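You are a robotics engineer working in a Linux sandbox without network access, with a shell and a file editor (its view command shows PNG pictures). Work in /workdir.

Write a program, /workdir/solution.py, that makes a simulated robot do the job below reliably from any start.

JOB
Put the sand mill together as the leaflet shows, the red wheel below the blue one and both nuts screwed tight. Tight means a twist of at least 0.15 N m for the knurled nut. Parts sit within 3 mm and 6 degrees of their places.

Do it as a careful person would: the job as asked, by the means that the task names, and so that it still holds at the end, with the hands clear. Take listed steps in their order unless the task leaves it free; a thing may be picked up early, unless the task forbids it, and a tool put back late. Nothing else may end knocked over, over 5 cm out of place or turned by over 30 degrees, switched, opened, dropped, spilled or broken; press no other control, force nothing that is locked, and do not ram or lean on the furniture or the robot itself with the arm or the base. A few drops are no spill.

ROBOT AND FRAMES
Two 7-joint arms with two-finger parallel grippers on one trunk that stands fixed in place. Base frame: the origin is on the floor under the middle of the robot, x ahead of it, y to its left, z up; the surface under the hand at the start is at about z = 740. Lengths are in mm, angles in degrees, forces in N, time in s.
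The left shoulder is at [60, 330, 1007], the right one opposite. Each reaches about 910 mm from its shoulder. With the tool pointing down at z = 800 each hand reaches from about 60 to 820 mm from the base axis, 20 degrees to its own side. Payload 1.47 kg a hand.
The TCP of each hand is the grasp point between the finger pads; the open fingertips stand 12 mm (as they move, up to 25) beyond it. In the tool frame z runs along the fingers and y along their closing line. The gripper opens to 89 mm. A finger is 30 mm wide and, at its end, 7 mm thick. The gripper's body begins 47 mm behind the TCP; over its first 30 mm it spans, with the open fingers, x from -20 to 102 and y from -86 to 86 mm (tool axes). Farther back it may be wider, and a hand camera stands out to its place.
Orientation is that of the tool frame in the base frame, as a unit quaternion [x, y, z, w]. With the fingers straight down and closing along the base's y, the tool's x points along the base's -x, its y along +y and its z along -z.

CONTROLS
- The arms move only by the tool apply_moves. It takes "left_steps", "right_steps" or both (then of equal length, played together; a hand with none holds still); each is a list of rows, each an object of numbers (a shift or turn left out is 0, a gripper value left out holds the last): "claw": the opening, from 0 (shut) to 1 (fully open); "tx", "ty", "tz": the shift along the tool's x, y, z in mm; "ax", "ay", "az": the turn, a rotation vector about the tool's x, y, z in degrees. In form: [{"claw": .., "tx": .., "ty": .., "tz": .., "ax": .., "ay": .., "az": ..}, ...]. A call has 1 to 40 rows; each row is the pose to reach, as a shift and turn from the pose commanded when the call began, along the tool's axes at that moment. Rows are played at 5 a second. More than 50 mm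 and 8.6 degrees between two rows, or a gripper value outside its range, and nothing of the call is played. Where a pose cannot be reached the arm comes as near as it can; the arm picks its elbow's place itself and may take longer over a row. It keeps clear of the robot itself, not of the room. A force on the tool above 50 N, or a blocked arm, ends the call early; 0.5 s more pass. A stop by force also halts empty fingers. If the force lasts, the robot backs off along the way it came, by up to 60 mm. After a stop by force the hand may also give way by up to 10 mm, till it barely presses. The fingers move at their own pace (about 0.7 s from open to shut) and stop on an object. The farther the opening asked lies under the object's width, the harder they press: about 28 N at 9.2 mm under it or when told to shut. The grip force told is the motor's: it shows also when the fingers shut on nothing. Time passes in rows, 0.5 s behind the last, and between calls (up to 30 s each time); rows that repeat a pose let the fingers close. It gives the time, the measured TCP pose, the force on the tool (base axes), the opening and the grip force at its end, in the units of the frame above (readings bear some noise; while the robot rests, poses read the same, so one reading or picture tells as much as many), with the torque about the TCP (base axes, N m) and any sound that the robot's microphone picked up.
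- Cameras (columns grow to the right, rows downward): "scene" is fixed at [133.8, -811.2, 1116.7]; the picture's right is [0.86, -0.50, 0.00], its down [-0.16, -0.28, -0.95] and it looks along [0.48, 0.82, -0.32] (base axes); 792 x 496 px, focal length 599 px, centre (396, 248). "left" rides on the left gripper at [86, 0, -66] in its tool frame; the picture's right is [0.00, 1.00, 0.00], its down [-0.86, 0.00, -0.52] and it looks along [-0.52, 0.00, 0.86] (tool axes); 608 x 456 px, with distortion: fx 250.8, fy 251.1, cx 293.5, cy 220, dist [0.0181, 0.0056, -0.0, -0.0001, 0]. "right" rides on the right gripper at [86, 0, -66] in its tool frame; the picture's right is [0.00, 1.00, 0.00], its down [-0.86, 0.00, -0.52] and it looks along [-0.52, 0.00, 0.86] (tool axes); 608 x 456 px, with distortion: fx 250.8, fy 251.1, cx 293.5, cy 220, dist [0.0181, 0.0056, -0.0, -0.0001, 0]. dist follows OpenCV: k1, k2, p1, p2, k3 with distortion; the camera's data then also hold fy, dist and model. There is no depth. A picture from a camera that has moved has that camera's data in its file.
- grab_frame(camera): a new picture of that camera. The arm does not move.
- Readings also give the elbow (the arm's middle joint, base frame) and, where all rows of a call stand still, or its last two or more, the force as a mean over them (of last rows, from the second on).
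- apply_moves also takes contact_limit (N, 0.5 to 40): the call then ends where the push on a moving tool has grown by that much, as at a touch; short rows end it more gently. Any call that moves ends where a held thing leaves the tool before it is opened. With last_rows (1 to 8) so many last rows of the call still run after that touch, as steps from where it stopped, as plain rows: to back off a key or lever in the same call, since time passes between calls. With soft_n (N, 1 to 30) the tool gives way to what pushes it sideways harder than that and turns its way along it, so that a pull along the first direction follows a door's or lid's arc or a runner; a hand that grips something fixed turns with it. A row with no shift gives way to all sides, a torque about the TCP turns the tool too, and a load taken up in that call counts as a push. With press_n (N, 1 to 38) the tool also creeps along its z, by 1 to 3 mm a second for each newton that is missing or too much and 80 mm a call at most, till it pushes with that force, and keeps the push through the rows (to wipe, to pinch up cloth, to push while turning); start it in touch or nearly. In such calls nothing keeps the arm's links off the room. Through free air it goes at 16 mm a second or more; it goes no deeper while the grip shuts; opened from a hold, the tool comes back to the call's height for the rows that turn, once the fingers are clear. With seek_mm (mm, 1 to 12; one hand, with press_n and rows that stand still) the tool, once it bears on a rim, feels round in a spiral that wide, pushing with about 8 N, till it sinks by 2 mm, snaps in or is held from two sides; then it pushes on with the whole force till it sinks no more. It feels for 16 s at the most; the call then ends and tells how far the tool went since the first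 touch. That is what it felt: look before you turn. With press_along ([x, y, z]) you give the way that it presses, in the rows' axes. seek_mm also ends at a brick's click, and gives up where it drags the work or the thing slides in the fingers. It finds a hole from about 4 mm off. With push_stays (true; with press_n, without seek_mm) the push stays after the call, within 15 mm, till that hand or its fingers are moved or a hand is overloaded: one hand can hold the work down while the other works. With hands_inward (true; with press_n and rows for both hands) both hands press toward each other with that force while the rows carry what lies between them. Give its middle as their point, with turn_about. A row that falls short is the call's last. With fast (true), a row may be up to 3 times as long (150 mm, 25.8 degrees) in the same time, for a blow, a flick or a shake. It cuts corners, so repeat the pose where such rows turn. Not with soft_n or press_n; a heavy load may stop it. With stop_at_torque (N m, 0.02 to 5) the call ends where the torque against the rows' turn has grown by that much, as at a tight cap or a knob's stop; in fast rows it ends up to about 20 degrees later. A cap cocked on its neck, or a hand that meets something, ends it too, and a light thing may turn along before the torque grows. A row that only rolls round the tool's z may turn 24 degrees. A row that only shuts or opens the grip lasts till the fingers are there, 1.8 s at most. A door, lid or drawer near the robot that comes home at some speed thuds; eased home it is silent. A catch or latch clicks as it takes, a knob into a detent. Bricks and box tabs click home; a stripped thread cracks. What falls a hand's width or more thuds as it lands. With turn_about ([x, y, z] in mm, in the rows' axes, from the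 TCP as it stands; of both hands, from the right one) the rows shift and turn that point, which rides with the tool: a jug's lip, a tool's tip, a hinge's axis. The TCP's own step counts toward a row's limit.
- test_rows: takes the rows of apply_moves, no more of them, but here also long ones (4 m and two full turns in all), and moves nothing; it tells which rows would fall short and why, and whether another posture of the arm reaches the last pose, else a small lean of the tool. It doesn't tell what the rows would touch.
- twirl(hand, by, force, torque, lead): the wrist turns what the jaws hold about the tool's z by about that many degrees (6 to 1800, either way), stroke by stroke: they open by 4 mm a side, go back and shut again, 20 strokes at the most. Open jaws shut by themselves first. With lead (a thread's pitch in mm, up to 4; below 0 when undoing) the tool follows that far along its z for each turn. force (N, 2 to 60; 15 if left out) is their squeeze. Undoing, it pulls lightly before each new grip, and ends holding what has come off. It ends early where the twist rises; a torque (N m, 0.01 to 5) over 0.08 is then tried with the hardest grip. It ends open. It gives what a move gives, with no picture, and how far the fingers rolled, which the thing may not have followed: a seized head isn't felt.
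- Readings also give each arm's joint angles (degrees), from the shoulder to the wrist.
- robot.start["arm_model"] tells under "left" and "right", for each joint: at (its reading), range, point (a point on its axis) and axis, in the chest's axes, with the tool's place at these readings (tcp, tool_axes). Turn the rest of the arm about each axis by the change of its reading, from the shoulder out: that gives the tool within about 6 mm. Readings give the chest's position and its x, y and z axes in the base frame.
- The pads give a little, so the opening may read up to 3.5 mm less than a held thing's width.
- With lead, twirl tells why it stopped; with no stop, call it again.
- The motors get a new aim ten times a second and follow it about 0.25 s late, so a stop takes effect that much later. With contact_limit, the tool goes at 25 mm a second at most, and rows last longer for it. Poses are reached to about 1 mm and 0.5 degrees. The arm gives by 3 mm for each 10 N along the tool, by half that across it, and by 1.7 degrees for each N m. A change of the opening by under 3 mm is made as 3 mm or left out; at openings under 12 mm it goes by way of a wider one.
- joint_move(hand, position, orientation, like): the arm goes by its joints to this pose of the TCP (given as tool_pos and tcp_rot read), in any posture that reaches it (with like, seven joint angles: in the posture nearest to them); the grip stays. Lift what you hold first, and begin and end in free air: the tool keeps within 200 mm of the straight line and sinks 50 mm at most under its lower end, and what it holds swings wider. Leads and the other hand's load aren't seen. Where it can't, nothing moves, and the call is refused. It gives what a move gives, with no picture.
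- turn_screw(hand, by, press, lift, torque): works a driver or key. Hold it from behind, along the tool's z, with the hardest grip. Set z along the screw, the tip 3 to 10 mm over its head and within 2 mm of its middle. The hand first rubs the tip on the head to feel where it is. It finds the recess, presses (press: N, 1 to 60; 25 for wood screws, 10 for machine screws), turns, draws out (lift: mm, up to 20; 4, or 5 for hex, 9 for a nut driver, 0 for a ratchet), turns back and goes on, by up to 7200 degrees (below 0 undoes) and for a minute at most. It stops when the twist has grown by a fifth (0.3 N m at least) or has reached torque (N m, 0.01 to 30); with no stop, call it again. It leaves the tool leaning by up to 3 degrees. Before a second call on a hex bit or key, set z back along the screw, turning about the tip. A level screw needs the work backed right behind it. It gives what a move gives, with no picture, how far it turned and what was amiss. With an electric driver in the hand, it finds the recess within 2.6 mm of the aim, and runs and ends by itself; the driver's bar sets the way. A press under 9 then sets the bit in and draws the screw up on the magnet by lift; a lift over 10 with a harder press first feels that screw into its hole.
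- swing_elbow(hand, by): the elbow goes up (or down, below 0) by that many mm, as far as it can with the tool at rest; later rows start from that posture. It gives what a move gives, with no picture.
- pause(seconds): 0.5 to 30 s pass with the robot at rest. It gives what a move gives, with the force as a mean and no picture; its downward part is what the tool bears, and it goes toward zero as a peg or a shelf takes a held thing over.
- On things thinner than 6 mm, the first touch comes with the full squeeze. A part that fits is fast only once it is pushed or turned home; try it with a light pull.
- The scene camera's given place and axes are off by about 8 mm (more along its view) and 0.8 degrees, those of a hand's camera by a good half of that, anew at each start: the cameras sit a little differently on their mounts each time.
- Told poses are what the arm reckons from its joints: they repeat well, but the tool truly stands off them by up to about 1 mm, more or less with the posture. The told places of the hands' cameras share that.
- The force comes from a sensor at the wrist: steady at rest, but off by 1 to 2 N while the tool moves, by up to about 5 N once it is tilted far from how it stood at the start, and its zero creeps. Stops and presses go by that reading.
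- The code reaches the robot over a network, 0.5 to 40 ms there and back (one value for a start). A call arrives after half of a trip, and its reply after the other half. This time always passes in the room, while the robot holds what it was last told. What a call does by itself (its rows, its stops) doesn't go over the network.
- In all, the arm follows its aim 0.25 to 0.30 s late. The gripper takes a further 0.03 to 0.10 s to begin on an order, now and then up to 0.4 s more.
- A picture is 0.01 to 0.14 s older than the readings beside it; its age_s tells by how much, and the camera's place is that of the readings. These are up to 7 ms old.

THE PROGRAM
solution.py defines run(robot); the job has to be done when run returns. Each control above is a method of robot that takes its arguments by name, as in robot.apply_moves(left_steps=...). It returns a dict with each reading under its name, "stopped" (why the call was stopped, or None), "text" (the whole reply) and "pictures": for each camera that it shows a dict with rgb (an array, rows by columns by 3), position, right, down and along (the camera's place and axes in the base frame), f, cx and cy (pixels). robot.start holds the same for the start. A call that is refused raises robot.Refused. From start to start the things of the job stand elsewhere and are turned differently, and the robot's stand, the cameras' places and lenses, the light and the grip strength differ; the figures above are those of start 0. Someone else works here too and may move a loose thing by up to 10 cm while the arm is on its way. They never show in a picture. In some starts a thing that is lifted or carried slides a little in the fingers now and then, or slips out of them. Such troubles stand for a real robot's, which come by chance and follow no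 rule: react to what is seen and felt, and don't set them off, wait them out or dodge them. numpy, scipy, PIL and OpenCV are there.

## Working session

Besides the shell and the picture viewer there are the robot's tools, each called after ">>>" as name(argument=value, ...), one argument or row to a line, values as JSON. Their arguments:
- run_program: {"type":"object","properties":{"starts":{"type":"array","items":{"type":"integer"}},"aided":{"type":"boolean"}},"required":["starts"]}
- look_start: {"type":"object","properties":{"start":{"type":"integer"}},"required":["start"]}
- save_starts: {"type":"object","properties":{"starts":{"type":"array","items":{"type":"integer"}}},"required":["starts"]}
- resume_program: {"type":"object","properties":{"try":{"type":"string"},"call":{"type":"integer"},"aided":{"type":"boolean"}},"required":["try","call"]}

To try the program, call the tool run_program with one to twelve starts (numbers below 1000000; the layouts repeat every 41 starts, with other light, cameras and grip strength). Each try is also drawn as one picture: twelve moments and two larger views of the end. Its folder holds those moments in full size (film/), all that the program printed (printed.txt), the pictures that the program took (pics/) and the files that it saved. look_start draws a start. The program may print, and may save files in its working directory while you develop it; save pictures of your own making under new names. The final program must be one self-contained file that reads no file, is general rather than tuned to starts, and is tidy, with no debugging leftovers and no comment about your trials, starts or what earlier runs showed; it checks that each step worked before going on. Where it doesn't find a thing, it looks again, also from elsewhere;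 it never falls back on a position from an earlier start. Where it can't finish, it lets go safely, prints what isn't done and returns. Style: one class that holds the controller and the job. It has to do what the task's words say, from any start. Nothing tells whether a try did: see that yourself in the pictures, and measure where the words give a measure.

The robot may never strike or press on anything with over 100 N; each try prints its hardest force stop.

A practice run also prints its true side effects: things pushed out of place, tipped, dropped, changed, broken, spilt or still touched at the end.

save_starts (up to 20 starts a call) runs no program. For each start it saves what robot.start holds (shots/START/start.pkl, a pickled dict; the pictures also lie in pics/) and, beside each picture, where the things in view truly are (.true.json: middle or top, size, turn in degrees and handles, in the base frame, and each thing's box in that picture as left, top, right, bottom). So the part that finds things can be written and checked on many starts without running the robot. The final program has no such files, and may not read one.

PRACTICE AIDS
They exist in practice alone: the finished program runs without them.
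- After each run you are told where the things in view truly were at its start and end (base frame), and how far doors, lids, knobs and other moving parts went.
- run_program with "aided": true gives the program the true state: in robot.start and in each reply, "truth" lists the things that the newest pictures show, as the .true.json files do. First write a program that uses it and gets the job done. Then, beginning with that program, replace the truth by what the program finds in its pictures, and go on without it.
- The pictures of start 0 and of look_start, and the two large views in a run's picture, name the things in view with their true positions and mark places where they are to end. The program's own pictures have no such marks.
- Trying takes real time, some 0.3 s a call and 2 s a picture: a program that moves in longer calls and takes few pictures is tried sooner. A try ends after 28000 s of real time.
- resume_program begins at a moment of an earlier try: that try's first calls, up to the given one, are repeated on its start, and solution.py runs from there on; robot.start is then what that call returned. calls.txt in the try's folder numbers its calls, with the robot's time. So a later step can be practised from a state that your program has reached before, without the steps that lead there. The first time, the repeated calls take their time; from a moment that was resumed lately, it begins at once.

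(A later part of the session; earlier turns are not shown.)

```bash
cd /workdir; cat src/50_job.py | head -480
```

```text
# ---------------------------------------------------------------- the controller and the job

PARKED = (300, 500, 1090, -50)  # x, y, z and yaw of the left hand; the right hand's are mirrored
WAITING = (470, 380, 1130, -50)  # over the table, for a hand that holds a part
SURVEYS = (((400, 400, 1070, -20), (540, 400, 1070, -70), (620, 220, 1070, -40), (590, 110, 1070, 20), (420, 130, 1070, 0)),
           ((340, 470, 1100, 70), (560, 500, 1060, 120), (630, 300, 1070, 180), (560, 30, 1070, 110), (350, 60, 1090, 150)))
SUPPORTS = (TABLE, TABLE + 18)  # the heights at which loose parts mostly rest
LEAD_IN = 5.0  # how far a nut sinks over its stud before the thread takes
PITCH = 1.0
TIGHT = 0.25  # N m
OFFSETS = np.pad(np.r_[[(0, 0)], circle(1.8, count=5)], ((0, 0), (0, 1)))  # where a part is tried, round about its seat
PATIENCE = 7  # so many setbacks are borne for each part


def require(condition, trouble):
    if not condition:
        raise RuntimeError(trouble)


class SandMill:
    def __init__(self, robot):
        self.robot = robot
        self.state = dict(robot.start)
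        self.kit = make_kit()
        self.arms = {hand: make_arm(robot.start, hand) for hand in HANDS}
        self.aim = {hand: self.tool(hand) for hand in HANDS}
        self.fix = {hand: np.zeros(6) for hand in HANDS}
        self.fixtures = [(shape(block((200, -900, TABLE), (1200, 900, 1010))), EYE)]  # until the table has been seen
        self.ground = None
        self.poses = {}
        self.seated = []
        self.held = None
        self.setbacks = 0

    def kind(self, name):
        return self.kit[name.split()[0]]

    def seat(self, name):
        return self.poses["base"] @ STEPS[name][0]

    def obstacles(self, *left_out):
        return self.fixtures + [(self.kind(name).form, T) for name, T in self.poses.items() if name not in left_out]

    def missing(self):
        return [name for name in STEPS if name not in self.seated]

    def holds(self, hand):
        return bool(self.held) and self.held.hand == hand

    def free_hands(self):
        return [hand for hand in HANDS if not self.holds(hand)]

    def set_mill(self, T):
        self.poses["base"] = pose((*T[:2, 3], self.poses["base"][2, 3]), (0, 0, yaw_of(T)))
        self.poses.update({name: self.seat(name) for name in self.seated})

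    # ------------------------------------------------------------ moving

    def call(self, control, **arguments):
        self.state.update(getattr(self.robot, control)(**arguments))
        log_call(self, control, arguments)  # dev
        held = self.held
        if held and self.opening(held.hand) < held.hold.width - 8:
            self.held, self.poses[held.name] = None, held.origin
            raise RuntimeError(f"the {held.name} has slipped out of the fingers")
        return self.state["stopped"]

    def tool(self, hand):
        return pose(self.state[hand + "_tool_pos"], Rotation.from_quat(self.state[hand + "_tcp_rot"]).as_rotvec(degrees=True))

    def opening(self, hand):
        return float(np.clip(round(self.state[hand + "_grip_width"]), 0, FULLY_OPEN))

    def spot(self, hand, x, y, z, yaw):
        side = self.arms[hand].side
        return pose((x, side * y, z), (0, 0, side * yaw)) @ DOWN

    def play(self, hand, poses, opening=None, **options):
        """Leads a hand through the poses, one a row. Returns why it was stopped, if it was."""
        steps = inv(self.aim[hand]) @ np.array(poses)
        rows = [dict(zip(("tx", "ty", "tz", "ax", "ay", "az"), map(float, values))) for values in np.c_[steps[:, :3, 3], turn_of(steps)]]
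        if opening is not None:
            rows[0]["claw"] = float(np.clip(opening / FULLY_OPEN, 0, 1))
        stopped = self.call("apply_moves", **{hand + "_steps": rows}, **options)
        self.aim[hand] = poses[-1]
        log_miss(self, hand)  # dev
        if stopped or "press_n" in options or norm((self.tool(hand) - self.aim[hand])[:3, 3]) > 1.3:
            self.aim[hand] = self.tool(hand)
        snap(self)  # dev
        return stopped

    def move(self, hand, goal, reach=12.0, **options):
        return self.play(hand, line(self.aim[hand], goal, reach), **options)

    def ease(self, hand, goal):
        """Like move, but slowly, on a way on which the hand and what it holds should touch nothing."""
        start = self.aim[hand]
        if self.move(hand, goal, 3, contact_limit=6):
            self.move(hand, start)
            raise RuntimeError(f"something is in the way of the {hand} hand")

    def press(self, hand, poses, force):
        """Leads a hand through the poses while it presses straight down."""
        self.play(hand, poses, press_n=force, press_along=(-self.aim[hand][2, :3]).tolist())

    def jaws(self, hand, opening):
        self.play(hand, [self.aim[hand]] * 2, opening)

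    def swing(self, hand, goal):
        """Goes by the joints to a pose, into the posture that the plans are made for. Tells if the robot would."""
        q = inverse(self.arms[hand], goal[None])[0][0]
        try:
            stopped = self.call("joint_move", hand=hand, position=goal[:3, 3].tolist(),
                                orientation=Rotation.from_matrix(goal[:3, :3]).as_quat().tolist(), like=q.tolist())
        except self.robot.Refused:
            log("REFUSED", p6(goal), q)  # dev
            return False
        self.aim[hand] = self.tool(hand) if stopped else goal
        log_miss(self, hand)  # dev
        require(not stopped, stopped)
        return True

    def go(self, hand, goal):
        """Takes a hand, with what it holds, round all things to a pose."""
        balls = gripper(self.opening(hand))
        if self.holds(hand):
            cloud = put(inv(self.held.hold.tool), self.kind(self.held.name).form.cloud)
            balls = np.vstack([balls, np.c_[cloud, np.ones(len(cloud))]])
        refused = []
        for margin, scattered in ((20, 0), (9, 0), (9, 60), (3, 0), (3, 100)):
            while len(refused) < 8 and (stops := route(self.arms[hand], self.aim[hand], self.state[hand + "_joint angles"],
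                                                       goal, balls, self.obstacles(), margin, scattered, refused)):
                while stops and self.swing(hand, stops[0]):
                    del stops[0]
                if not stops:
                    return
                refused.append(stops[0])
        raise RuntimeError(f"the {hand} hand has no free way")

    def park(self, hand):
        spot = self.spot(hand, *WAITING if self.holds(hand) else PARKED)
        if norm((self.aim[hand] - spot)[:3, 3]) > 10:
            self.go(hand, spot)

    def travel(self, hand, goal):
        """Like go, once the other hand has made way."""
        self.park(HANDS[hand == HANDS[0]])
        self.go(hand, goal)

    def wake(self):
        for hand in HANDS:
            self.move(hand, shifted(self.aim[hand], UP * max(1100 - self.aim[hand][2, 3], 0)), 30, opening=FULLY_OPEN)
            self.park(hand)

    # ------------------------------------------------------------ looking

    def look(self, hand):
        picture = self.robot.grab_frame(camera=hand)["pictures"][hand]
        view = make_view(picture, hand, self.tool(hand)[:3, 3], self.opening(hand), self.fix[hand])
        log_view(self, picture, view)  # dev
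        return view

    def survey(self, stops):
        """Pictures of the whole table."""
        views = []
        for hand in self.free_hands():
            for stop in stops:
                self.travel(hand, self.spot(hand, *stop))
                views.append(self.look(hand))
        return views

    def study(self, hand, point, away, leans=(0, -20, 20)):
        """Pictures of a point from up to three sides, with the tool so far away."""
        poses = np.array([pose(point, (0, 0, yaw)) @ rot_y(lean) @ pose((0, 0, away)) @ DOWN for lean in leans for yaw in range(0, 360, 20)])
        q, strain = inverse(self.arms[hand], poses)
        usable = (strain < 0.6) & (room(self.arms[hand], q, gripper(self.opening(hand)), self.obstacles()).min(1) > 20)
        poses, rolls, views = poses[usable], q[usable, 6], []
        if len(poses):
            for k in sorted({np.abs(rolls - roll).argmin() for roll in (-120, 0, 120)}, key=lambda k: -self.arms[hand].side * rolls[k]):
                self.travel(hand, poses[k])
                views.append(self.look(hand))
        return views

    def adjust(self, hand, views, guesses, stages):
        """Finds how a hand's camera sits on its mount. Of several guesses at the things in view, the best one is returned."""
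        views = [view for view in views if view.hand == hand]
        (self.fix[hand], poses), share = best(calibrate(guess, views, self.fix[hand], stages) for guess in guesses)
        for view in views:
            set_camera(view, self.fix[hand])
        log("adjust", hand, self.fix[hand], [p6(T) for T in poses[:1]], share)  # dev
        return poses

    def find_scene(self, views):
        """Finds the base, the rack with the sides and the leaflet, and sets the cameras right by them. Tells if it did."""
        base, rack = self.kit["base"], self.kit["rack"]
        for hand in HANDS:
            self.adjust(hand, views, [[]], (20,) + COARSE + FINE)
        B, sure = search(base, views, [], TABLE)
        log("found base", sure)  # dev
        if sure < 0.15:
            return False
        for hand in HANDS:
            B, = self.adjust(hand, views, [[(base, B @ turn)] for turn in spun((0, 90, 180, 270))], COARSE + FINE)
        R, sure = search(rack, views, [(base.form, B)], TABLE)
        log("found rack", sure)  # dev
        if sure < 0.25:
            return False
        for hand in HANDS:
            B, R = self.adjust(hand, views, [[(base, B), (rack, R)]], FINE)
        fixtures = [(form, R) for form in make_fixtures()]
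        leaflet = find_leaflet(views, fixtures + [(base.form, B), (rack.form, R)])
        if leaflet:
            self.fixtures = fixtures + [leaflet]
            self.poses = {"base": B, "side 1": R @ RACK_SLOTS[0], "side 2": R @ RACK_SLOTS[1]}
        return bool(leaflet)

    def lost(self):
        return [name for name in SOUGHT if name not in self.poses and not (self.held and self.held.name == name)]

    def find_parts(self, views):
        """Seeks the parts whose places aren't known, and from near by those that don't show plainly. Tells if all are known."""
        doubtful = {}
        for name in self.lost():
            T, sure = best(search(self.kind(name), views, self.obstacles(), support) for support in SUPPORTS)
            log("found", name, T is not None and p6(T), sure)  # dev
            if sure > 0.65:
                self.poses[name] = T
            else:
                doubtful[name] = (T, sure)
        for name, found in doubtful.items():
            kind, others = self.kind(name), self.obstacles()
            T, sure = best([found, search(kind, views, others, None)])
            log("rough", name, T is not None and p6(T), sure)  # dev
            if sure > 0.1:
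                self.poses[name] = T
                close = views + [view for hand in self.free_hands() for view in self.study(hand, middle_of(kind, T), 120)]
                T, sure = best(search(kind, close, others, support) for support in SUPPORTS + (None,))
                log("close", name, T is not None and p6(T), sure)  # dev
                del self.poses[name]
            if sure > 0.35:
                self.poses[name] = T
        return not self.lost()

    def explore(self):
        views = []
        for stops in SURVEYS:
            views += self.survey(stops)
            if (self.poses or self.find_scene(views)) and self.find_parts(views):
                break
        require(self.poses, "the base, the sides or the leaflet can't be made out")
        self.ground = cv2.convexHull(np.vstack([put(T, form.cloud)[:, :2] for form, T in self.obstacles()]).astype(np.float32))
        for hand in HANDS[::-1]:
            views += self.study(hand, self.poses["base"][:3, 3], 105)
            self.poses["base"], = self.adjust(hand, views, [[(self.kit["base"], self.poses["base"])]], FINE)
        require(self.sight_mill(views[-3:]), "the base doesn't show plainly")

    def sight_mill(self, views, hiding=()):
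        """Sets the mill's pose to what the views show. Tells whether it shows near where it was."""
        start = self.poses["base"]
        pairs = [(name, view, self.obstacles(name) + list(hiding)) for name in ["base"] + self.seated for view in views]

        def sights(x):
            moved = start @ pose(x[:3], x[3:]) @ inv(start)
            return [(self.kind(name), moved @ self.poses[name], view, view.pose, others) for name, view, others in pairs]

        x, share = fit(sights, (5, 5, 0.3, 0.05, 0.05, 3), FINE)
        if share < 0.8:
            x, share = best([(x, share), fit(sights, (15, 15, 0.3, 0.05, 0.05, 10), COARSE + FINE)])
        log("  mill", x, share)  # dev
        if share > 0.55:
            self.set_mill(start @ pose(x[:3], x[3:]))
        return share > 0.55

    def sight_seat(self, name, view, hiding):
        """The pose of a part's seat, going by the parts that bear it."""
        require(self.sight_mill([view], hiding), "the mill isn't where it was")
        seat, shifts = self.seat(name), []
        for bearer in STEPS[name][1]:
            T, share = refine(self.kind(bearer), self.poses[bearer], [view], self.obstacles(bearer) + hiding, SEATED, FINE)
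            log("  bearer", bearer, (T @ inv(self.poses[bearer]) @ seat - seat)[:3, 3], share)  # dev
            if share > 0.6:
                shifts.append((T @ inv(self.poses[bearer]) @ seat - seat)[:3, 3])
        return shifted(seat, np.mean(shifts or [0], 0))

    def sight_grip(self, view):
        """Sets the hold to how the part sits between the pads in a view. Returns the part's shape and pose."""
        kind, hold = self.kind(self.held.name), self.held.hold
        sags = np.outer((0, 8, 16, 24), view.tool[:3, :3] @ (view.tool[2, :3] * (-1, 0, -1)))
        T, share = follow(kind, view.tool @ inv(hold.tool), [view], [], GRIPPED, SLID, view.tool, sags)
        log("  grip", p6(inv(view.tool) @ T @ hold.tool), share)  # dev
        hold.tool = inv(T) @ view.tool
        return kind.form, T

    def sight_seated(self, name, views):
        """Tells whether a part shows in its seat; if not, its pose is set to where it seems to be."""
        kind, seat = self.kind(name), self.seat(name)
        T, share = follow(kind, seat, views, self.obstacles(name), SEATED, LOOSE)
        shift = norm(middle_of(kind, T) - middle_of(kind, seat))
        turn = angle_between(T[:3, 2], seat[:3, 2]) if kind.round else norm(turn_of(T @ inv(seat)))
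        log("  placed", name, middle_of(kind, T) - middle_of(kind, seat), turn, share)  # dev
        sits = share > 0.5 and shift < 3 and turn < 5
        self.poses[name] = seat if sits else T
        return sits

    def confirm(self, name, hand):
        """Makes sure that the part just put in sits in its seat: at a glance, or else from several sides."""
        views = [self.look(hand)]
        if not (self.sight_mill(views) and self.sight_seated(name, views)):
            views = self.study(hand, middle_of(self.kind(name), self.seat(name)), 110)
            require(self.sight_mill(views), "the mill isn't where it was")
            if not self.sight_seated(name, views):
                self.seated.remove(name)
                raise RuntimeError(f"the {name} doesn't sit right")

    def find_mill(self, views):
        """Finds the mill anew, wherever it stands."""
        base, before = self.kit["base"], self.poses["base"]
        B, _ = search(base, views, self.fixtures, TABLE)
        if B is not None:
            near = showing(base, B, views, self.fixtures)
            self.set_mill(best(refine(base, B @ turn, near, [], FLAT) for turn in spun((0, 90, 180, 270)))[0])
            if self.sight_mill(near):
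                return True
        self.set_mill(before)
        return False

    def recheck(self, name, views):
        """Forgets where a part is if the views show that it has gone."""
        kind, others, seated = self.kind(name), self.obstacles(name), name in self.seated
        near = showing(kind, self.poses[name], views, others, least=0.5 if seated else 0.15)
        T, share = refine(kind, self.poses[name], near, others, SEATED if seated else NEAR, FINE)
        log("review", name, len(near), share, sureness(kind, T, share, near, others))  # dev
        if near and (share < 0.3 if seated else share < 0.6 or sureness(kind, T, share, near, others) < 0.2):
            del self.poses[name]
            self.seated = [other for other in self.seated if other != name]
        elif not seated:
            self.poses[name] = T

    def review(self):
        """Looks over the table again, till the mill and all loose parts are found."""
        views = []
        for stops in SURVEYS:
            views += self.survey(stops)
            if not (self.sight_mill(showing(self.kit["base"], self.poses["base"], views, self.fixtures)) or self.find_mill(views)):
                continue
            for name in [name for name in STEPS if name in self.poses]:
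                self.recheck(name, views)
            if self.find_parts(views):
                return

    # ------------------------------------------------------------ handling

    def way_for(self, name, aside=()):
        """The next leg of a part's way to its seat, or to a free place away from the shapes `aside`."""
        kind, others = self.kind(name), self.obstacles(name)
        start = self.aim[self.held.hand] @ inv(self.held.hold.tool) if self.held else self.poses[name]
        whim = min(self.setbacks, 3)
        leg = None if aside else plan(self.arms, kind, start, self.seat(name), [], others, self.held, whim)
        for rests in (kind.rests[:1], kind.rests):
            if leg is None or leg.effort > 16:
                stops = table_stops(kind, rests, self.ground, others + list(aside))
                leg = plan(self.arms, kind, start, None if aside else self.seat(name), stops, others, self.held, whim)
        require(leg, f"no hand can bring the {name} to its seat")
        log("plan", name, leg.hand, leg.effort, p6(leg.start @ leg.hold.tool), p6(leg.end @ leg.hold.tool), leg.seated)  # dev
        return leg

    def grasp(self, name, leg):
        """Shuts a hand on a part. Tells if it did; it doesn't if the part shows too far from where the leg begins."""
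        hand, hold = leg.hand, leg.hold
        self.jaws(hand, hold.open)
        self.travel(hand, leg.start @ hold.tool @ standoff(hold, False))
        T, share = follow(self.kind(name), leg.start, [self.look(hand)], self.obstacles(name), NEAR, NEAR)
        log("  sight", p6(T)[:3] - p6(leg.start)[:3], turn_of(T @ inv(leg.start)), share)  # dev
        require(share > 0.55, f"the {name} isn't where it was")
        self.poses[name] = T
        if norm((T - leg.start)[:3, 3]) > 6:
            return False
        self.move(hand, T @ hold.tool @ standoff(hold, False))
        self.ease(hand, T @ hold.tool)
        self.jaws(hand, hold.width - 11)
        if abs(self.state[hand + "_grip_width"] - hold.width) > 3:
            self.let_go(hand, hold)
            raise RuntimeError(f"the {name} isn't between the pads")
        return True

    def let_go(self, hand, hold):
        self.jaws(hand, hold.open)
        goal = self.aim[hand] @ standoff(hold, True)
        for _ in range(2):
            if norm((goal - self.aim[hand])[:3, 3]) > 2:
                self.move(hand, goal)

    def take(self, name, leg):
        """Grasps and lifts a part. One that stays behind in the fingers is let go where it was."""
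        hand, entry = leg.hand, self.kind(name).entry
        if self.grasp(name, leg):
            origin = self.poses.pop(name)
            self.held = Record(name=name, hand=hand, hold=variant(leg.hold), origin=origin, setbacks=0)
            stopped = self.move(hand, raised(self.aim[hand], entry + LIFT))
            require(not stopped, stopped)
            rise = (self.sight_grip(self.look(hand))[1] - origin)[2, 3]
            if rise < entry + 3:
                self.move(hand, raised(self.aim[hand], -rise), 2, contact_limit=4)
                self.release(origin)

    def release(self, T):
        """Lets go of the held part, which has the pose T."""
        held, self.held = self.held, None
        self.poses[held.name] = T
        self.let_go(held.hand, held.hold)

    def set_down(self, leg):
        hand, hold = leg.hand, self.held.hold
        self.travel(hand, raised(leg.end @ hold.tool, LIFT))
        self.sight_grip(self.look(hand))
        self.ease(hand, raised(leg.end @ hold.tool, 12))
        self.move(hand, raised(leg.end @ hold.tool, -4), 2, contact_limit=4)
        self.release(leg.end)

    def put_away(self):
        self.set_down(self.way_for(self.held.name, self.obstacles()))

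    def abandon(self):
        """Lowers the held part onto whatever is under it, and lets go."""
        hand = self.held.hand
        self.move(hand, raised(self.aim[hand], TABLE - self.aim[hand][2, 3]), contact_limit=4)
        self.release(self.tool(hand) @ inv(self.held.hold.tool))

    def line_up(self, twin):
        """Brings the held part by sight to just over its seat. Returns the seat; None if the part has slid in the fingers."""
        name, hand, hold = self.held.name, self.held.hand, self.held.hold
        before = hold.tool
        for _ in range(4):
            view = self.look(hand)
            seat = self.sight_seat(name, view, [self.sight_grip(view)]) @ twin
            if apart(before, hold.tool) > 3:
                return None
            over = raised(seat @ hold.tool, self.kind(name).entry + 7)
            miss = (view.tool - over)[:3, 3]
            log("  off", -miss, turn_of(over @ inv(view.tool)))  # dev
            if norm(miss) < 2:
                return seat
            self.ease(hand, raised(over, max(miss[2], 0) * (norm(miss * LEVEL) > 5)))
        raise RuntimeError(f"the {name} can't be lined up with its seat")

    def lower(self, seat):
        """Lowers the held part into a seat, a nut till its thread takes. Tells if it is far enough in to be let go."""
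        hand, kind = self.held.hand, self.kind(self.held.name)
        home = raised(seat @ self.held.hold.tool, (kind.entry - LEAD_IN) * kind.screwed)
        for height in (4, 2.5, 4, 2.5, 4, 2.5):
            offset = (self.aim[hand] - home - 0.7 * (self.tool(hand) - home))[:3, 3] * LEVEL
            self.ease(hand, shifted(seat @ self.held.hold.tool, offset + (kind.entry + height) * UP))
            log("  lag", (self.tool(hand) - home)[:2, 3])  # dev
            if norm((self.tool(hand) - home)[:2, 3]) < 0.35:
                break
        self.move(hand, raised(self.aim[hand], (home - self.aim[hand])[2, 3] - 4), 3, contact_limit=6)
        log("  short", (self.tool(hand) - home)[:3, 3])  # dev
        if (self.tool(hand) - home)[2, 3] > 2.2:
            self.press(hand, [shifted(self.aim[hand], step) for step in spiral(2.5)], 6)
            log("  short", (self.tool(hand) - home)[:3, 3])  # dev
        return (self.tool(hand) - home)[2, 3] < (3.2 if kind.screwed else max(2.2, kind.entry - 5))

    def twirl(self, hand, way, **options):
        """Turns a nut on (way 1) or off (way -1) till that ends by itself. Returns why it did, and the turns made."""
        turns = 0
        for _ in range(5):
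            stopped = self.call("twirl", hand=hand, by=1800 * way, lead=PITCH * way, **options)
            self.aim[hand] = self.tool(hand)
            turns += abs(self.state["fingers rolled"]) / 360
            if stopped:
                break
        return stopped or "", turns

    def screw(self):
        """Screws the held nut tight. If it jams before it is down, or takes no thread, it is undone and held again."""
        hand, hold = self.held.hand, self.held.hold
        stopped, turns = self.twirl(hand, 1, force=15, torque=TIGHT)
        log("  turns", turns, stopped)  # dev
        if "torque asked for" in stopped and turns * PITCH > 0.6 * (self.kit["nut"].entry - LEAD_IN):
            return True
```

```bash
cd /workdir; sed -n 480,600p src/50_job.py; cat dev/devrun.py
```

```text
            return True
        self.twirl(hand, -1, force=40)
        self.jaws(hand, hold.width - 11)
        return False

    def mount(self, leg):
        """Puts the held part into its seat."""
        name, hand, hold = self.held.name, self.held.hand, self.held.hold
        kind, twin = self.kind(name), inv(self.seat(name)) @ leg.end
        self.travel(hand, raised(leg.end @ hold.tool, kind.entry + LIFT))
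        for offset in OFFSETS:
            seat = self.line_up(twin)
            if seat is None:
                return
            over = self.aim[hand]
            if self.lower(shifted(seat, offset)) and (not kind.screwed or self.screw()):
                self.seated.append(name)
                self.release(seat)
                self.confirm(name, hand)
                self.setbacks = 0
                return
            self.move(hand, raised(self.aim[hand], (over - self.aim[hand])[2, 3] + 4))
        raise RuntimeError(f"the {name} doesn't go home")

    def fetch_base(self):
        """Draws the base nearer if its seats lie out of reach; what lies in its way is first put aside. Tells if it had to."""
        base, B = self.kit["base"], self.poses["base"]
        if strain_at(self.arms, self.kit, B[None])[0] < 1:
            return False
        loose = {name: (self.kind(name).form, T) for name, T in self.poses.items() if name != "base"}
        shift = workplace(self.arms, self.kit, B, self.ground, self.fixtures, loose.values())
        require(shift is not None, "there is no place for the base within reach")
        log("shift", shift)  # dev
        for name, thing in loose.items():
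            if clearance(lane(base, B, shift), [thing]).min() < 6:
                aside = [(base.form, shifted(B, share * shift)) for share in (0.5, 1)]
                self.take(name, self.way_for(name, aside))
                if self.held:
                    self.set_down(self.way_for(name, aside))
                return True
        leg = plan(self.arms, base, B, None, [shifted(B, shift)], self.obstacles("base"), None, min(self.setbacks, 3))
        require(leg, "no hand reaches the base")
        if self.grasp("base", leg):
            start = self.aim[leg.hand]
            self.move(leg.hand, shifted(start, shift + UP), 8, contact_limit=20)
            self.set_mill(shifted(self.poses["base"], (self.aim[leg.hand] - start)[:3, 3]))
            self.let_go(leg.hand, leg.hold)
            require(self.sight_mill([self.look(leg.hand)]), "the base hasn't followed the hand")
        return True

    # ------------------------------------------------------------ the job

    def inspect(self):
        """Looks at the finished mill from several sides; a part that shows out of its seat counts as loose again."""
        point = put(self.poses["base"], (0, 0, 130))
        hand = min(HANDS, key=lambda hand: norm(point - self.arms[hand].points[0]))
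        views = self.study(hand, point, 170, (50, -50, 35, -35))
        require(self.sight_mill(views), "the mill isn't where it was")
        for name in STEPS:
            near = showing(self.kind(name), self.seat(name), views, self.obstacles(name), least=0.5)
            if near and not self.sight_seated(name, near):
                self.seated.remove(name)
        require(not self.missing(), "a part has come out of its seat")

    def advance(self):
        """Does the next thing that is to be done. Tells whether there is more."""
        if not self.missing():
            self.inspect()
            return False
        if self.ground is None:
            self.wake()
            self.explore()
        elif self.held and self.held.setbacks > 1:
            self.put_away()
        elif self.held:
            leg = self.way_for(self.held.name)
            self.mount(leg) if leg.seated else self.set_down(leg)
        elif self.seated or not self.fetch_base():
            name = self.missing()[0]
            require(name in self.poses, f"the {name} can't be found")
            self.take(name, self.way_for(name))
        return True

    def recover(self):
        """Lets the arms come to rest after a setback, and looks at everything anew."""
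        self.call("pause", seconds=0.5)
        self.aim = {hand: self.tool(hand) for hand in HANDS}
        if self.ground is not None:
            self.review()

    def attempt(self, *actions):
        """Does the actions in turn till one meets with trouble. Returns the last one's result, or None after trouble."""
        try:
            return [action() for action in actions][-1]
        except (RuntimeError, self.robot.Refused) as trouble:
            print("Setback:", trouble)
            log("SETBACK", trouble)  # dev
            self.setbacks += 1
            if self.held:
                self.held.setbacks += 1

    def build(self):
        more = True
        for _ in range(12 * len(STEPS)):
            more = self.attempt(self.advance) if more else self.attempt(self.recover, self.advance)
            if more is False or self.setbacks >= PATIENCE:
                break
        for action in (self.put_away, self.abandon):
            if self.held:
                self.attempt(action)
        for hand in HANDS:
            self.attempt(partial(self.park, hand))
        missing = self.missing()
        print("Not in place: " + ", ".join(missing) if missing else "The sand mill is built, and both nuts are tight.")


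def run(robot):
    SandMill(robot).build()

# ================= dev helpers
import pickle as _pickle, time as _time, traceback as _tb
np.set_printoptions(precision=2, suppress=True, linewidth=220)
import copy as _copy
def _cp(h): return h and dict(name=h.name, hand=h.hand, tool=h.hold.tool.copy(), width=h.hold.width)
_LOG = []
_PICS = []
def log(*a):
    _LOG.append(" ".join(str(round(x, 2)) if isinstance(x, float) else str(x) for x in a))
def p6(T):
    return np.r_[T[:3, 3], turn_of(T)]
def log_call(s, control, a):
    s.ncall = getattr(s, "ncall", 0) + 1
    h = a.get("hand") or ("right" if "right_steps" in a else "left")
    st = s.state
    opts = {k: v for k, v in a.items() if k not in ("left_steps", "right_steps", "hand", "position", "orientation", "like")}
    log(f"  #{s.ncall} {st['time_s']}s cpu{_time.process_time():.0f} {control} {h[0]} n{len(a.get(h + '_steps', ()))} {opts or ''} pos{st[h + '_tool_pos']} q{np.round(st[h + '_joint angles']).astype(int).tolist()}",
        f"F{st[h + '_ft_force']} M{st[h + '_ft_torque']} w{st[h + '_grip_width']}/{st[h + '_finger_force']}", st["stopped"] or "")
    extra = [l for l in st["text"].split("\n") if not l.startswith(("left_", "right_", "time_s", "chest", "left joints allow", "right joints allow"))]
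    if extra: log("     TEXT", extra)
_SNAP = {}
def snap(s):
    _SNAP[s.ncall] = _copy.deepcopy(dict(poses=s.poses, seated=s.seated, held=s.held, fix=s.fix, aim=s.aim, ground=s.ground, state={k: v for k, v in s.state.items() if k != "pictures"}))
def restore(s, run, call):
    d = _pickle.load(open(f"/workdir/runs/{run}/dev.pkl", "rb"))
    vars(s).update(d["snap"][call]); s.fixtures = d["fixtures"]; s.ncall = call
def log_miss(s, h):
    snap(s)
    D = s.tool(h) @ inv(s.aim[h])
    _LOG[-1] += f" miss{(s.tool(h) - s.aim[h])[:3, 3]}{turn_of(D)}"
def log_view(s, picture, view):
    s.ncall = getattr(s, "ncall", 0) + 1
    snap(s); view.n = len(_PICS); view.call = s.ncall
    meta = {k: v for k, v in picture.items() if k != "rgb"}
    _PICS.append(dict(meta=meta, hand=view.hand, opening=view.opening, fix=s.fix[view.hand], call=s.ncall, aim=s.aim[view.hand].copy(), tool=s.tool(view.hand),
                      poses=dict(s.poses), seated=list(s.seated), held=_cp(s.held)))
    log(f"  #{s.ncall} look {view.hand} v{view.n} view-aim", (view.tool - s.aim[view.hand])[:3, 3], turn_of(view.tool @ inv(s.aim[view.hand])))
def dev_main(mill):
    mill.build()
RESUME = None
def run(robot):
    if RESUME:
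        robot.start.update({k: v for k, v in _pickle.load(open(f"/workdir/runs/{RESUME[0]}/dev.pkl", "rb"))["start"].items() if k not in robot.start})
    mill = SandMill(robot)
    if RESUME: restore(mill, *RESUME)
    try:
        dev_main(mill)
    except BaseException:
        log(_tb.format_exc()); print(_tb.format_exc()[-600:])
    finally:
        open("log.txt", "w").write("\n".join(_LOG) + "\n")
        _pickle.dump(dict(pics=_PICS, start={k: v for k, v in robot.start.items() if k != "pictures"}, fix=mill.fix,
                          poses=mill.poses, snap=_SNAP, fixtures=mill.fixtures), open("dev.pkl", "wb"))
        print("t", mill.state["time_s"], "cpu", round(_time.process_time()), "pics", len(_PICS))
```

```bash
cd /workdir; cat src/20_vision.py
```

```text
# ---------------------------------------------------------------- pictures

COLOURS = {  # hue from, hue to, least saturation
    "red": (338, 370, 0.35), "orange": (12, 30, 0.48), "yellow": (39, 62, 0.5), "green": (100, 156, 0.2),
    "teal": (158, 200, 0.2), "blue": (208, 241, 0.3), "purple": (243, 292, 0.2), "wood": (22, 44, 0.19)}
COARSE, FINE = (14, 8, 4), (3, 1.5, 1)  # how far from where it is expected an edge is sought, stage by stage


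def make_view(picture, hand, place, opening, fix):
    """A hand's picture with its camera's pose and its colours, balanced on the grey that fills most of it."""
    rgb = picture["rgb"].astype(np.float32)
    smooth = cv2.GaussianBlur(rgb, (0, 0), 0.8)
    top, low = smooth.max(2), smooth.min(2)
    plain = (top > 0.55 * np.percentile(top, 80)) & (top - low < 0.22 * top)
    grey = np.median(smooth[plain], axis=0) if plain.sum() > 2000 else np.full(3, 170.0)
    tool = frame(place, MOUNT[:3, :3] @ [picture["right"], picture["down"], picture["along"]])
    view = Record(hand=hand, opening=opening, rgb=rgb, tool=tool, told=tool @ MOUNT, masks={},
                  hsv=cv2.cvtColor((smooth / grey).astype(np.float32), cv2.COLOR_RGB2HSV),
                  focal=np.array([picture["f"], picture.get("fy", picture["f"])]),
                  middle=np.array([picture["cx"], picture["cy"]]), warp=np.array(picture.get("dist", (0, 0)))[:2])
    set_camera(view, fix)
    return view


def set_camera(view, fix):
    """Corrects the told pose of a view's camera, and marks the pixels that the gripper leaves free."""
    view.pose = view.told @ pose(fix[:3], fix[3:])
    view.free = np.ones(view.rgb.shape[:2], np.uint8)
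    view.free[:4] = view.free[-4:] = view.free[:, :4] = view.free[:, -4:] = 0
    balls = gripper(view.opening)
    balls = balls[balls[:, 2] > -85]
    centres = put(view.tool, balls[:, :3])
    ahead = put(inv(view.pose), centres)[:, 2] > 2 * balls[:, 3]
    for centre, radius in zip(centres[ahead], balls[ahead, 3]):
        across = np.linalg.svd([centre - view.pose[:3, 3]])[2][1:]
        rim = project(view, centre + circle(radius + 1.0, count=10) @ across)
        cv2.fillConvexPoly(view.free, np.round(rim).astype(np.int32), 0)


def project(view, points, camera=None):
    p = put(inv(view.pose if camera is None else camera), points)
    flat = p[..., :2] / np.maximum(p[..., 2:], 0.01)
    r2 = np.minimum((flat ** 2).sum(-1, keepdims=True), 4)
    return flat * (1 + view.warp[0] * r2 + view.warp[1] * r2 ** 2) * view.focal + view.middle


def rays(view, pixels):
    flat = seen = (np.asarray(pixels, float) - view.middle) / view.focal
    for _ in range(4):
        r2 = (flat ** 2).sum(-1, keepdims=True)
        flat = seen / (1 + view.warp[0] * r2 + view.warp[1] * r2 ** 2)
    return unit(np.concatenate([flat, np.ones_like(flat[..., :1])], -1) @ view.pose[:3, :3].T)


def at_height(view, pixels, z):
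    way = rays(view, pixels)
    return view.pose[:3, 3] + way * (z - view.pose[2, 3]) / np.minimum(way[..., 2:], -1e-3)


def pick(image, pixels):
    """The values of an image at pixels; those outside it get its rim's."""
    cells = np.clip(pixels + 0.5, 0, np.array(image.shape[1::-1]) - 1).astype(int)
    return image[cells[..., 1], cells[..., 0]]


def in_picture(view, pixels):
    return pick(view.free, pixels) > 0


def mask_of(view, colours):
    if colours not in view.masks:
        hue, saturation, value = np.moveaxis(view.hsv, 2, 0)
        mask = (value < 0.58) & (saturation * value < 0.08) & ("black" in colours)
        for low, high, least in (COLOURS[name] for name in colours if name in COLOURS):
            mask |= ((hue - low) % 360 < high - low) & (saturation > least) & (saturation * value > 0.06)
        view.masks[colours] = cv2.medianBlur(mask.astype(np.uint8), 3)
    return view.masks[colours]


def sample(image, pixels):
    """Interpolated values of an image at a two-dimensional array of pixels."""
    pixels = pixels.astype(np.float32)
    return cv2.remap(image, pixels[..., 0], pixels[..., 1], cv2.INTER_LINEAR, borderMode=cv2.BORDER_REPLICATE)


def contour(form, T, view, others=(), creases=True, stride=1):
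    """The edge points of a shape that show in a view: own place, pixel, outward direction, weight, on the outline."""
    eye = put(inv(T), view.pose[:3, 3])
    e = form.edges
    facing = np.c_[np.sum(e[:, 6:9] * (eye - e[:, :3]), 1), np.sum(e[:, 9:12] * (eye - e[:, :3]), 1)] > 0
    e = e[(facing[:, 0] != facing[:, 1]) | (facing.all(1) & (e[:, 13] > 0) & creases)][::stride]
    e = e[in_picture(view, project(view, put(T, e[:, :3])))]
    points, sight = e[:, :3], unit(eye - e[:, :3])
    across = np.cross(e[:, 3:6], sight)
    weight = np.minimum(e[:, 12] * norm(across) / 2, 1)
    across = unit(across) * np.sign(np.sum(across * (e[:, 6:9] + e[:, 9:12]), 1))[:, None]
    own = [(form, EYE)]
    outline = ~blocked(eye, points + 0.9 * across, own, beyond=2 * form.radius)
    shown = outline.copy()
    inner = np.flatnonzero(~outline & (e[:, 13] > 0) & creases)
    shown[inner] = ~blocked(eye, points[inner] + 0.5 * unit(e[inner, 6:9] + e[inner, 9:12]), own, beyond=-1)
    for side in (-1.5, 1.5):
        live = np.flatnonzero(shown)
        shown[live] = ~blocked(view.pose[:3, 3], put(T, points[live] + side * across[live]), others, beyond=-2.5)
    points, along, across = points[shown], e[shown, 3:6], across[shown]
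    pixels = project(view, put(T, points))
    normal = unit(project(view, put(T, points + 0.1 * along)) - pixels)[:, ::-1] * [1, -1]
    normal *= np.sign(np.sum(normal * (project(view, put(T, points + 0.1 * across)) - pixels), 1))[:, None]
    return Record(points=points, pixels=pixels, normal=normal, weight=weight[shown], outline=outline[shown])


def mask_edges(mask, edge, reach):
    """How far outward of each edge point the mask ends, and whether it does within reach."""
    steps = np.arange(-reach - 2, reach + 2.5)
    line = sample(mask.astype(np.float32), edge.pixels[:, None] + steps[:, None] * edge.normal[:, None])
    fall = line[:, :-3] + line[:, 1:-2] - line[:, 2:-1] - line[:, 3:]
    middles = steps[1:-2] + 0.5
    at = np.argmax(np.where(fall > 1.1, fall - 1.5 * np.abs(middles) / reach, -9), 1)
    return middles[at], fall[np.arange(len(at)), at] > 1.1


def colour_edges(view, edge, reach):
    """How far outward of each edge point the colour changes most, and whether it does so clearly."""
    steps = np.arange(-reach - 3, reach + 3.1, 0.5)
    line = edge.pixels[:, None] + steps[:, None] * edge.normal[:, None]
    side = edge.normal[:, None, ::-1] * [1, -1]
    colours = sum(sample(view.rgb, line + k * side) for k in (-1, 0, 1)) / 3
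    shade = 0.8 * edge.outline  # along an outline, hue tells more than brightness
    colours -= shade[:, None, None] * colours.mean(2, keepdims=True)
    change = norm(gaussian_filter1d(colours, 1.6, axis=1, order=1))[:, 5:-5]
    steps = steps[5:-5]
    peak = (change[:, 1:-1] >= change[:, :-2]) & (change[:, 1:-1] > change[:, 2:])
    at = 1 + np.argmax(change[:, 1:-1] * peak * np.exp(-0.5 * (steps[1:-1] / reach) ** 2), 1)
    before, top, after = (change[np.arange(len(at)), at + k] for k in (-1, 0, 1))
    offset = steps[at] + 0.25 * (after - before) / np.maximum(2 * top - before - after, 1e-3)
    return offset, peak.any(1) & (top > 2 * (1 - shade))


def match(kind, T, view, others, stage):
    """Pairs a part's edge points with edges of a picture: by its colour's mask in a coarse stage, else by the sharpest one."""
    coarse = stage > FINE[0]
    edge = contour(kind.form, T, view, others, creases=not coarse, stride=1 + coarse)
    reach = max(stage * view.focal[0] / norm(middle_of(kind, T) - view.pose[:3, 3]), 3 if coarse else 1.3 + stage / 3)
    offset, found = np.zeros(0), np.zeros(0, bool)
    if len(edge.points):
        offset, found = mask_edges(mask_of(view, kind.colours), edge, reach) if coarse else colour_edges(view, edge, reach)
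    total = edge.weight.sum()
    worth = min(1, 40 / max(total, 1))  # the errors of one picture's many points go together
    return Record(points=edge.points[found], normal=edge.normal[found], goal=(edge.pixels + offset[:, None] * edge.normal)[found],
                  outline=edge.outline[found, None], total=total,
                  terms=np.c_[edge.weight[found], np.tile((reach / 4, worth), (found.sum(), 1))])


def fit(sights, spread, stages, x=None):
    """Finds the numbers x, each expected within its spread of zero, that lay models onto their pictures.

    sights(x) lists, for each picture: kind of part, its pose, view, the camera's pose, the things that may hide it.
    Blur makes an outline seem a little wider or narrower, which is allowed for.
    Returns x and the share of the edge points that were met.
    """
    x = np.zeros(len(spread)) if x is None else x
    for stage in stages:
        matches = [match(kind, T, variant(view, pose=camera), others, stage) for kind, T, view, camera, others in sights(x)]
        weight, scale, worth = np.vstack([m.terms for m in matches] + [np.zeros((0, 3))]).T
        if weight.sum() < 4:
            return x, 0.0

        def misses(x):
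            return np.concatenate([np.sum((project(view, put(T, m.points), camera) - m.goal) * m.normal, 1)
                                   for (_, T, view, camera, _), m in zip(sights(x), matches)])

        miss = misses(x)
        slopes = np.column_stack([(misses(x + step) - miss) / 0.01 for step in 0.01 * np.eye(len(x))]
                                 + [block_diag(*(m.outline for m in matches))])
        firmness = np.r_[spread, np.full(len(matches), 0.6)] ** -2.0
        change, pull = np.zeros(len(firmness)), firmness * np.r_[x, np.zeros(len(matches))]
        for _ in range(8):
            trust = worth * weight / (1 + ((miss + slopes @ change) / scale) ** 2) / (2 * scale) ** 2
            change = -np.linalg.solve(slopes.T * trust @ slopes + np.diag(firmness), slopes.T * trust @ miss + pull)
        x = x + change[:len(x)]
    return x, weight[np.abs(miss + slopes @ change) < np.maximum(1.0, 1.5 * scale)].sum() / sum(m.total for m in matches)


FLAT = (30, 30, 1e-3, 1e-3, 1e-3, 20)  # the spreads of a thing that slides on the table,
NEAR = (30, 30, 0.4, 0.5, 0.5, 20)  # of one whose rest is known,
LOOSE = (15, 15, 8, 6, 6, 15)  # of one that may lie anyhow,
GRIPPED = (1.5, 0.8, 0.5, 0.3, 0.6, 0.3)  # of one between the pads, in the tool's axes,
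SLID = (6, 0.8, 6, 0.6, 10, 0.6)  # of one that has slid there,
SEATED = (0.7, 0.7, 0.3, 0.6, 0.6, 0.6)  # and of one that has some play in its seat


def middle_of(kind, T):
    return put(T, kind.form.centre)


def refine(kind, T, views, others, spread, stages=COARSE + FINE, pivot=None):
    """The pose near T in which a part fits its pictures best, and the share of its edges that are then met."""
    pivot = pose(middle_of(kind, T)) if pivot is None else pivot

    def sights(x):
        moved = nudged(T, x, pivot)
        return [(kind, moved, view, view.pose, others) for view in views]

    x, share = fit(sights, spread, stages)
    return nudged(T, x, pivot), share


def follow(kind, T, views, others, spread, wide, pivot=None, shifts=(0,)):
    """Like refine, for a part that is most likely still at T, but may be within the spread `wide` of one of the shifts."""
    stayed = moved = refine(kind, T, views, others, spread, FINE, pivot)
    if stayed[1] < 0.85:
        moved = best(refine(kind, shifted(T, shift), views, others, wide, pivot=pivot) for shift in shifts)
    log("   follow", stayed[1], moved[1], (moved[0] - T)[:3, 3])  # dev
    return moved if moved[1] > stayed[1] + 0.1 else stayed


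def settle(kind, T, views, others):
    """Like refine, for a part that lies anyhow: it is taken to rest on the table unless the pictures tell otherwise."""
    T, share = refine(kind, T, views, others, LOOSE)
    up = T[2, :3]
    for rest in kind.rests:
        own = np.r_[unit(up[:2]) * norm(rest[2, :2]), rest[2, 2]] if kind.round else rest[2, :3]
        tilt = angle_between(own, up)
        level = nudged(T, np.r_[0, 0, 0, unit(np.cross(T[:3, :3] @ own, UP)) * tilt], pose(middle_of(kind, T)))
        drop = level[2, 3] - TABLE - rest[2, 3]
        if tilt < 15 and abs(drop) < 4:
            level, met = refine(kind, shifted(level, -drop * UP), views, others, FLAT, FINE)
            if met > share - 0.07:
                return level, met
    return T, share


def footing(kind, T, others):
    """How well a pose rests on something, neither in the air nor sunk into the table or another thing: 1 at best."""
    if np.mean(clearance(put(T, kind.form.core), others) < -0.5) > 0.5:
        return 0.0
    points = put(T, kind.form.edges[::3, :3])
    gap = min(max(clearance(points, others).min(), 0), points[:, 2].min() - TABLE)
    return 1.0 if kind.level else np.clip(1.2 - abs(gap) / 8, 0.5, 1)


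def showing(kind, T, views, others, count=4, least=0.15):
    """The views that show a part best, and at least that share of it."""
    points = put(T, kind.form.core)
    seen = np.array([np.mean(in_picture(view, project(view, points)) & ~blocked(view.pose[:3, 3], points, others, -3, 2.5))
                     for view in views])
    worth = (seen > least) * seen ** 2 / [norm(points.mean(0) - view.pose[:3, 3]) for view in views]
    return [views[k] for k in np.argsort(-worth)[:count] if worth[k] > 0.15 * worth.max()]


def likeness(kind, poses, views, others):
    """For each pose, how well the part's colour fills its outline in the views and ends there: 1 at best."""
    ways = circle(1, count=12).T
    score, weight = np.zeros(len(poses)), np.full(len(poses), 0.2)
    points = placed(kind.form.core, poses)
    for view in views:
        pixels = project(view, points)
        middle = pixels.mean(1, keepdims=True)
        rim = np.take_along_axis(pixels, ((pixels - middle) @ ways).argmax(1)[..., None], 1)
        ring = middle + 1.55 * (rim - middle) + 1.5 * ways.T
        seen = in_picture(view, pixels) & ~blocked(view.pose[:3, 3], points[0], others, -3, 2.5).all()
        mask = mask_of(view, kind.colours[:1])
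        score += (pick(mask, pixels) * seen).mean(1) - (pick(mask, ring) * in_picture(view, ring)).mean(1) * seen.mean(1)
        weight += seen.mean(1)
    return score / weight


def blots(kind, views, others, heights, count=3):
    """The likeliest places for the middle of a part, at one of these heights: where its colour shows in all views."""
    grid = np.stack(np.meshgrid(np.arange(230, 980, 5.0), np.arange(-680, 680, 5.0), heights, indexing="ij"), -1)
    coloured, seen = np.zeros(grid.shape[:3]), np.full(grid.shape[:3], 0.4)
    for view in views:
        pixels = project(view, grid)
        free = in_picture(view, pixels) & (norm(grid - view.pose[:3, 3]) < 650)
        coloured += pick(mask_of(view, kind.colours[:1]), pixels) * free
        seen += free
    share = coloured / seen * (clearance(grid.reshape(-1, 3), others, 4.0) > 3).reshape(seen.shape)
    size = np.array([1, 1, 0]) * kind.form.radius / 5
    share = gaussian_filter(share, 0.4 * size) - gaussian_filter(share, 1.1 * size)
    peaks = (share >= maximum_filter(share, (5, 5, 9))) & (share > 0.06)
    return grid[peaks][np.argsort(-share[peaks])[:count]]


def resting(kind, views, others, support):
    """Guesses at a part that is at rest at about this height: likeness, pose, and how usual that is."""
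    steps = 6.0 * np.arange(-int(kind.form.radius / 22), int(kind.form.radius / 22) + 1)
    shifts = np.array([(x, y, 0) for x in steps for y in steps])
    gap = min(35, kind.period / kind.ways / 2)
    for rest in kind.rests:
        turns = np.arange(0, kind.period, 360 if kind.round and abs(rest[2, 2]) > 0.99 else 10)
        yaws = np.repeat(turns, len(shifts))
        for place in blots(kind, views, others, [support + middle_of(kind, rest)[2]]):
            poses = shifted(np.repeat(spun(turns) @ rest, len(shifts), 0), np.tile(shifts, (len(turns), 1)) + (*place[:2], support))
            score = likeness(kind, poses, views, others)
            for _ in range(kind.ways):
                k = score.argmax()
                yield score[k], poses[k], 1.0 if rest is kind.rests[0] else 0.85
                score[np.abs((yaws - yaws[k] + kind.period / 2) % kind.period - kind.period / 2) < gap] = -1


def tumbled(kind, views, others, count=2000):
    """Guesses at a part that may lie anyhow, at any height."""
    for place in blots(kind, views, others, TABLE + np.arange(8, 260, 10)):
        turns = Rotation.random(count).as_matrix()
        poses = np.tile(EYE, (count, 1, 1))
        poses[:, :3, :3] = turns
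        poses[:, :3, 3] = np.random.normal(place, kind.form.radius / 12, (count, 3)) - turns @ kind.form.core.mean(0)
        score = likeness(kind, poses, views, others)
        for _ in range(16):
            k = score.argmax()
            yield score[k], poses[k], 0.85
            score[np.einsum("nij,tij->nt", turns, turns[k] @ kind.twins[:, :3, :3]).max(1) > 2.8] = -1


def sureness(kind, T, share, views, others):
    return share * np.clip(1.5 * likeness(kind, T[None], views, others)[0], 0, 1)


def search(kind, views, others, support):
    """Seeks a part in the views, at rest at about this height or, with none, anyhow. Returns its pose and how sure that is."""
    guesses = resting(kind, views, others, support) if support else tumbled(kind, views, others)
    guesses = sorted(guesses, key=lambda guess: -guess[0])
    found = (None, 0.0)
    for score, T, usual in guesses[:6 if support else 24]:
        near = showing(kind, T, views, others)
        if near and score > max(0.15, guesses[0][0] - 0.25):
            T, share = refine(kind, T, near, others, FLAT) if kind.level else settle(kind, T, near, others)
            sure = usual * footing(kind, T, others) * sureness(kind, T, share, near, others)
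            log("    guess", round(score, 2), p6(T), round(share, 2), round(sure, 2))  # dev
            found = best([found, (T, sure)])
    return found


def calibrate(things, views, fix, stages):
    """Finds how a camera sits on its mount, from its views of the fingers and of level things (pairs of kind and pose).

    Returns the mount's correction as six numbers, the things' poses and the share of their edges that are met.
    """
    def poses(x):
        return [T @ pose((dx, dy, 0), (0, 0, yaw)) for (_, T), (dx, dy, yaw) in zip(things, x[6:].reshape(-1, 3))]

    def sights(x):
        mount, moved = pose(x[:3], x[3:6]), poses(x)
        return ([(fingers(), view.tool, view, view.told @ mount, []) for view in bare]
                + [(things[k][0], moved[k], view, view.told @ mount, others[k]) for k, view in pairs])

    bare = [variant(view, free=np.ones_like(view.free)) for view in views if view.opening > FULLY_OPEN - 1]
    others = [[(other.form, T) for other, T in things if other is not kind] for kind, _ in things]
    pairs = [(k, view) for k, (kind, T) in enumerate(things) for view in showing(kind, T, views, others[k], 9)]
    x, share = fit(sights, [8, 8, 12, 0.6, 0.6, 0.6] + [20, 20, 10] * len(things), stages, np.r_[fix, np.zeros(3 * len(things))])
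    return (x[:6], poses(x)), share


def landmarks(views):
    """Points in space that two of the views show alike."""
    sift, marks, points = cv2.SIFT_create(contrastThreshold=0.02), [], [np.zeros((0, 3))]
    for view in views:
        grey = np.clip(view.rgb.mean(2) * 170 / np.percentile(view.rgb, 80), 0, 255).astype(np.uint8)
        keys, looks = sift.detectAndCompute(grey, view.free)
        if keys:
            marks.append((view.pose[:3, 3], rays(view, [key.pt for key in keys]), unit(looks)))
    for (a, u, these), (b, v, those) in combinations(marks, 2):
        alike = these @ those.T
        partner = alike.argmax(1)
        mutual = (alike.max(1) > 0.85) & (alike.argmax(0)[partner] == np.arange(len(partner)))
        u, v = u[mutual], v[partner[mutual]]
        across = np.cross(u, v)
        depth = np.sum(np.cross(b - a, v) * across, 1) / np.maximum(norm(across), 0.01) ** 2
        met = (np.abs(unit(across) @ (b - a)) < 2) & (norm(across) > 0.15) & (depth > 50) & (depth < 900)
        points.append(a + u[met] * depth[met, None])
    return np.vstack(points)


def find_leaflet(views, others):
    """The leaflet, a sheet that leans back by 30 degrees, as a wedge and its pose; None if it doesn't show."""
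    points = landmarks(views)
    points = points[(points[:, 2] > TABLE + 8) & (points[:, 2] < TABLE + 280) & (clearance(points, others) > 10)]
    feet = np.arange(400, 1100, 3.0)
    sheet, most = None, 60
    for T in spun(np.arange(-50, 50.1, 1)):
        p = put(inv(T), points)
        foot = p[:, 0] - (p[:, 2] - TABLE) * np.tan(np.radians(30))
        counts = np.convolve(np.histogram(foot, feet)[0], (1, 2, 1), "same")
        if counts.max() > most:
            at, most = feet[counts.argmax()] + 1.5, counts.max()
            ends = np.percentile(p[np.abs(foot - at) < 5, 1], (1, 99))
            sheet, half = T @ pose((at, ends.mean(), TABLE)), 215 + max(395 - np.ptp(ends), 0) / 2
    if sheet is None:
        return None
    return shape(solid([[(-4, 0), (200, 0), (200, 270), (152, 270)]], (-half, half), rot_x(90))), sheet
```

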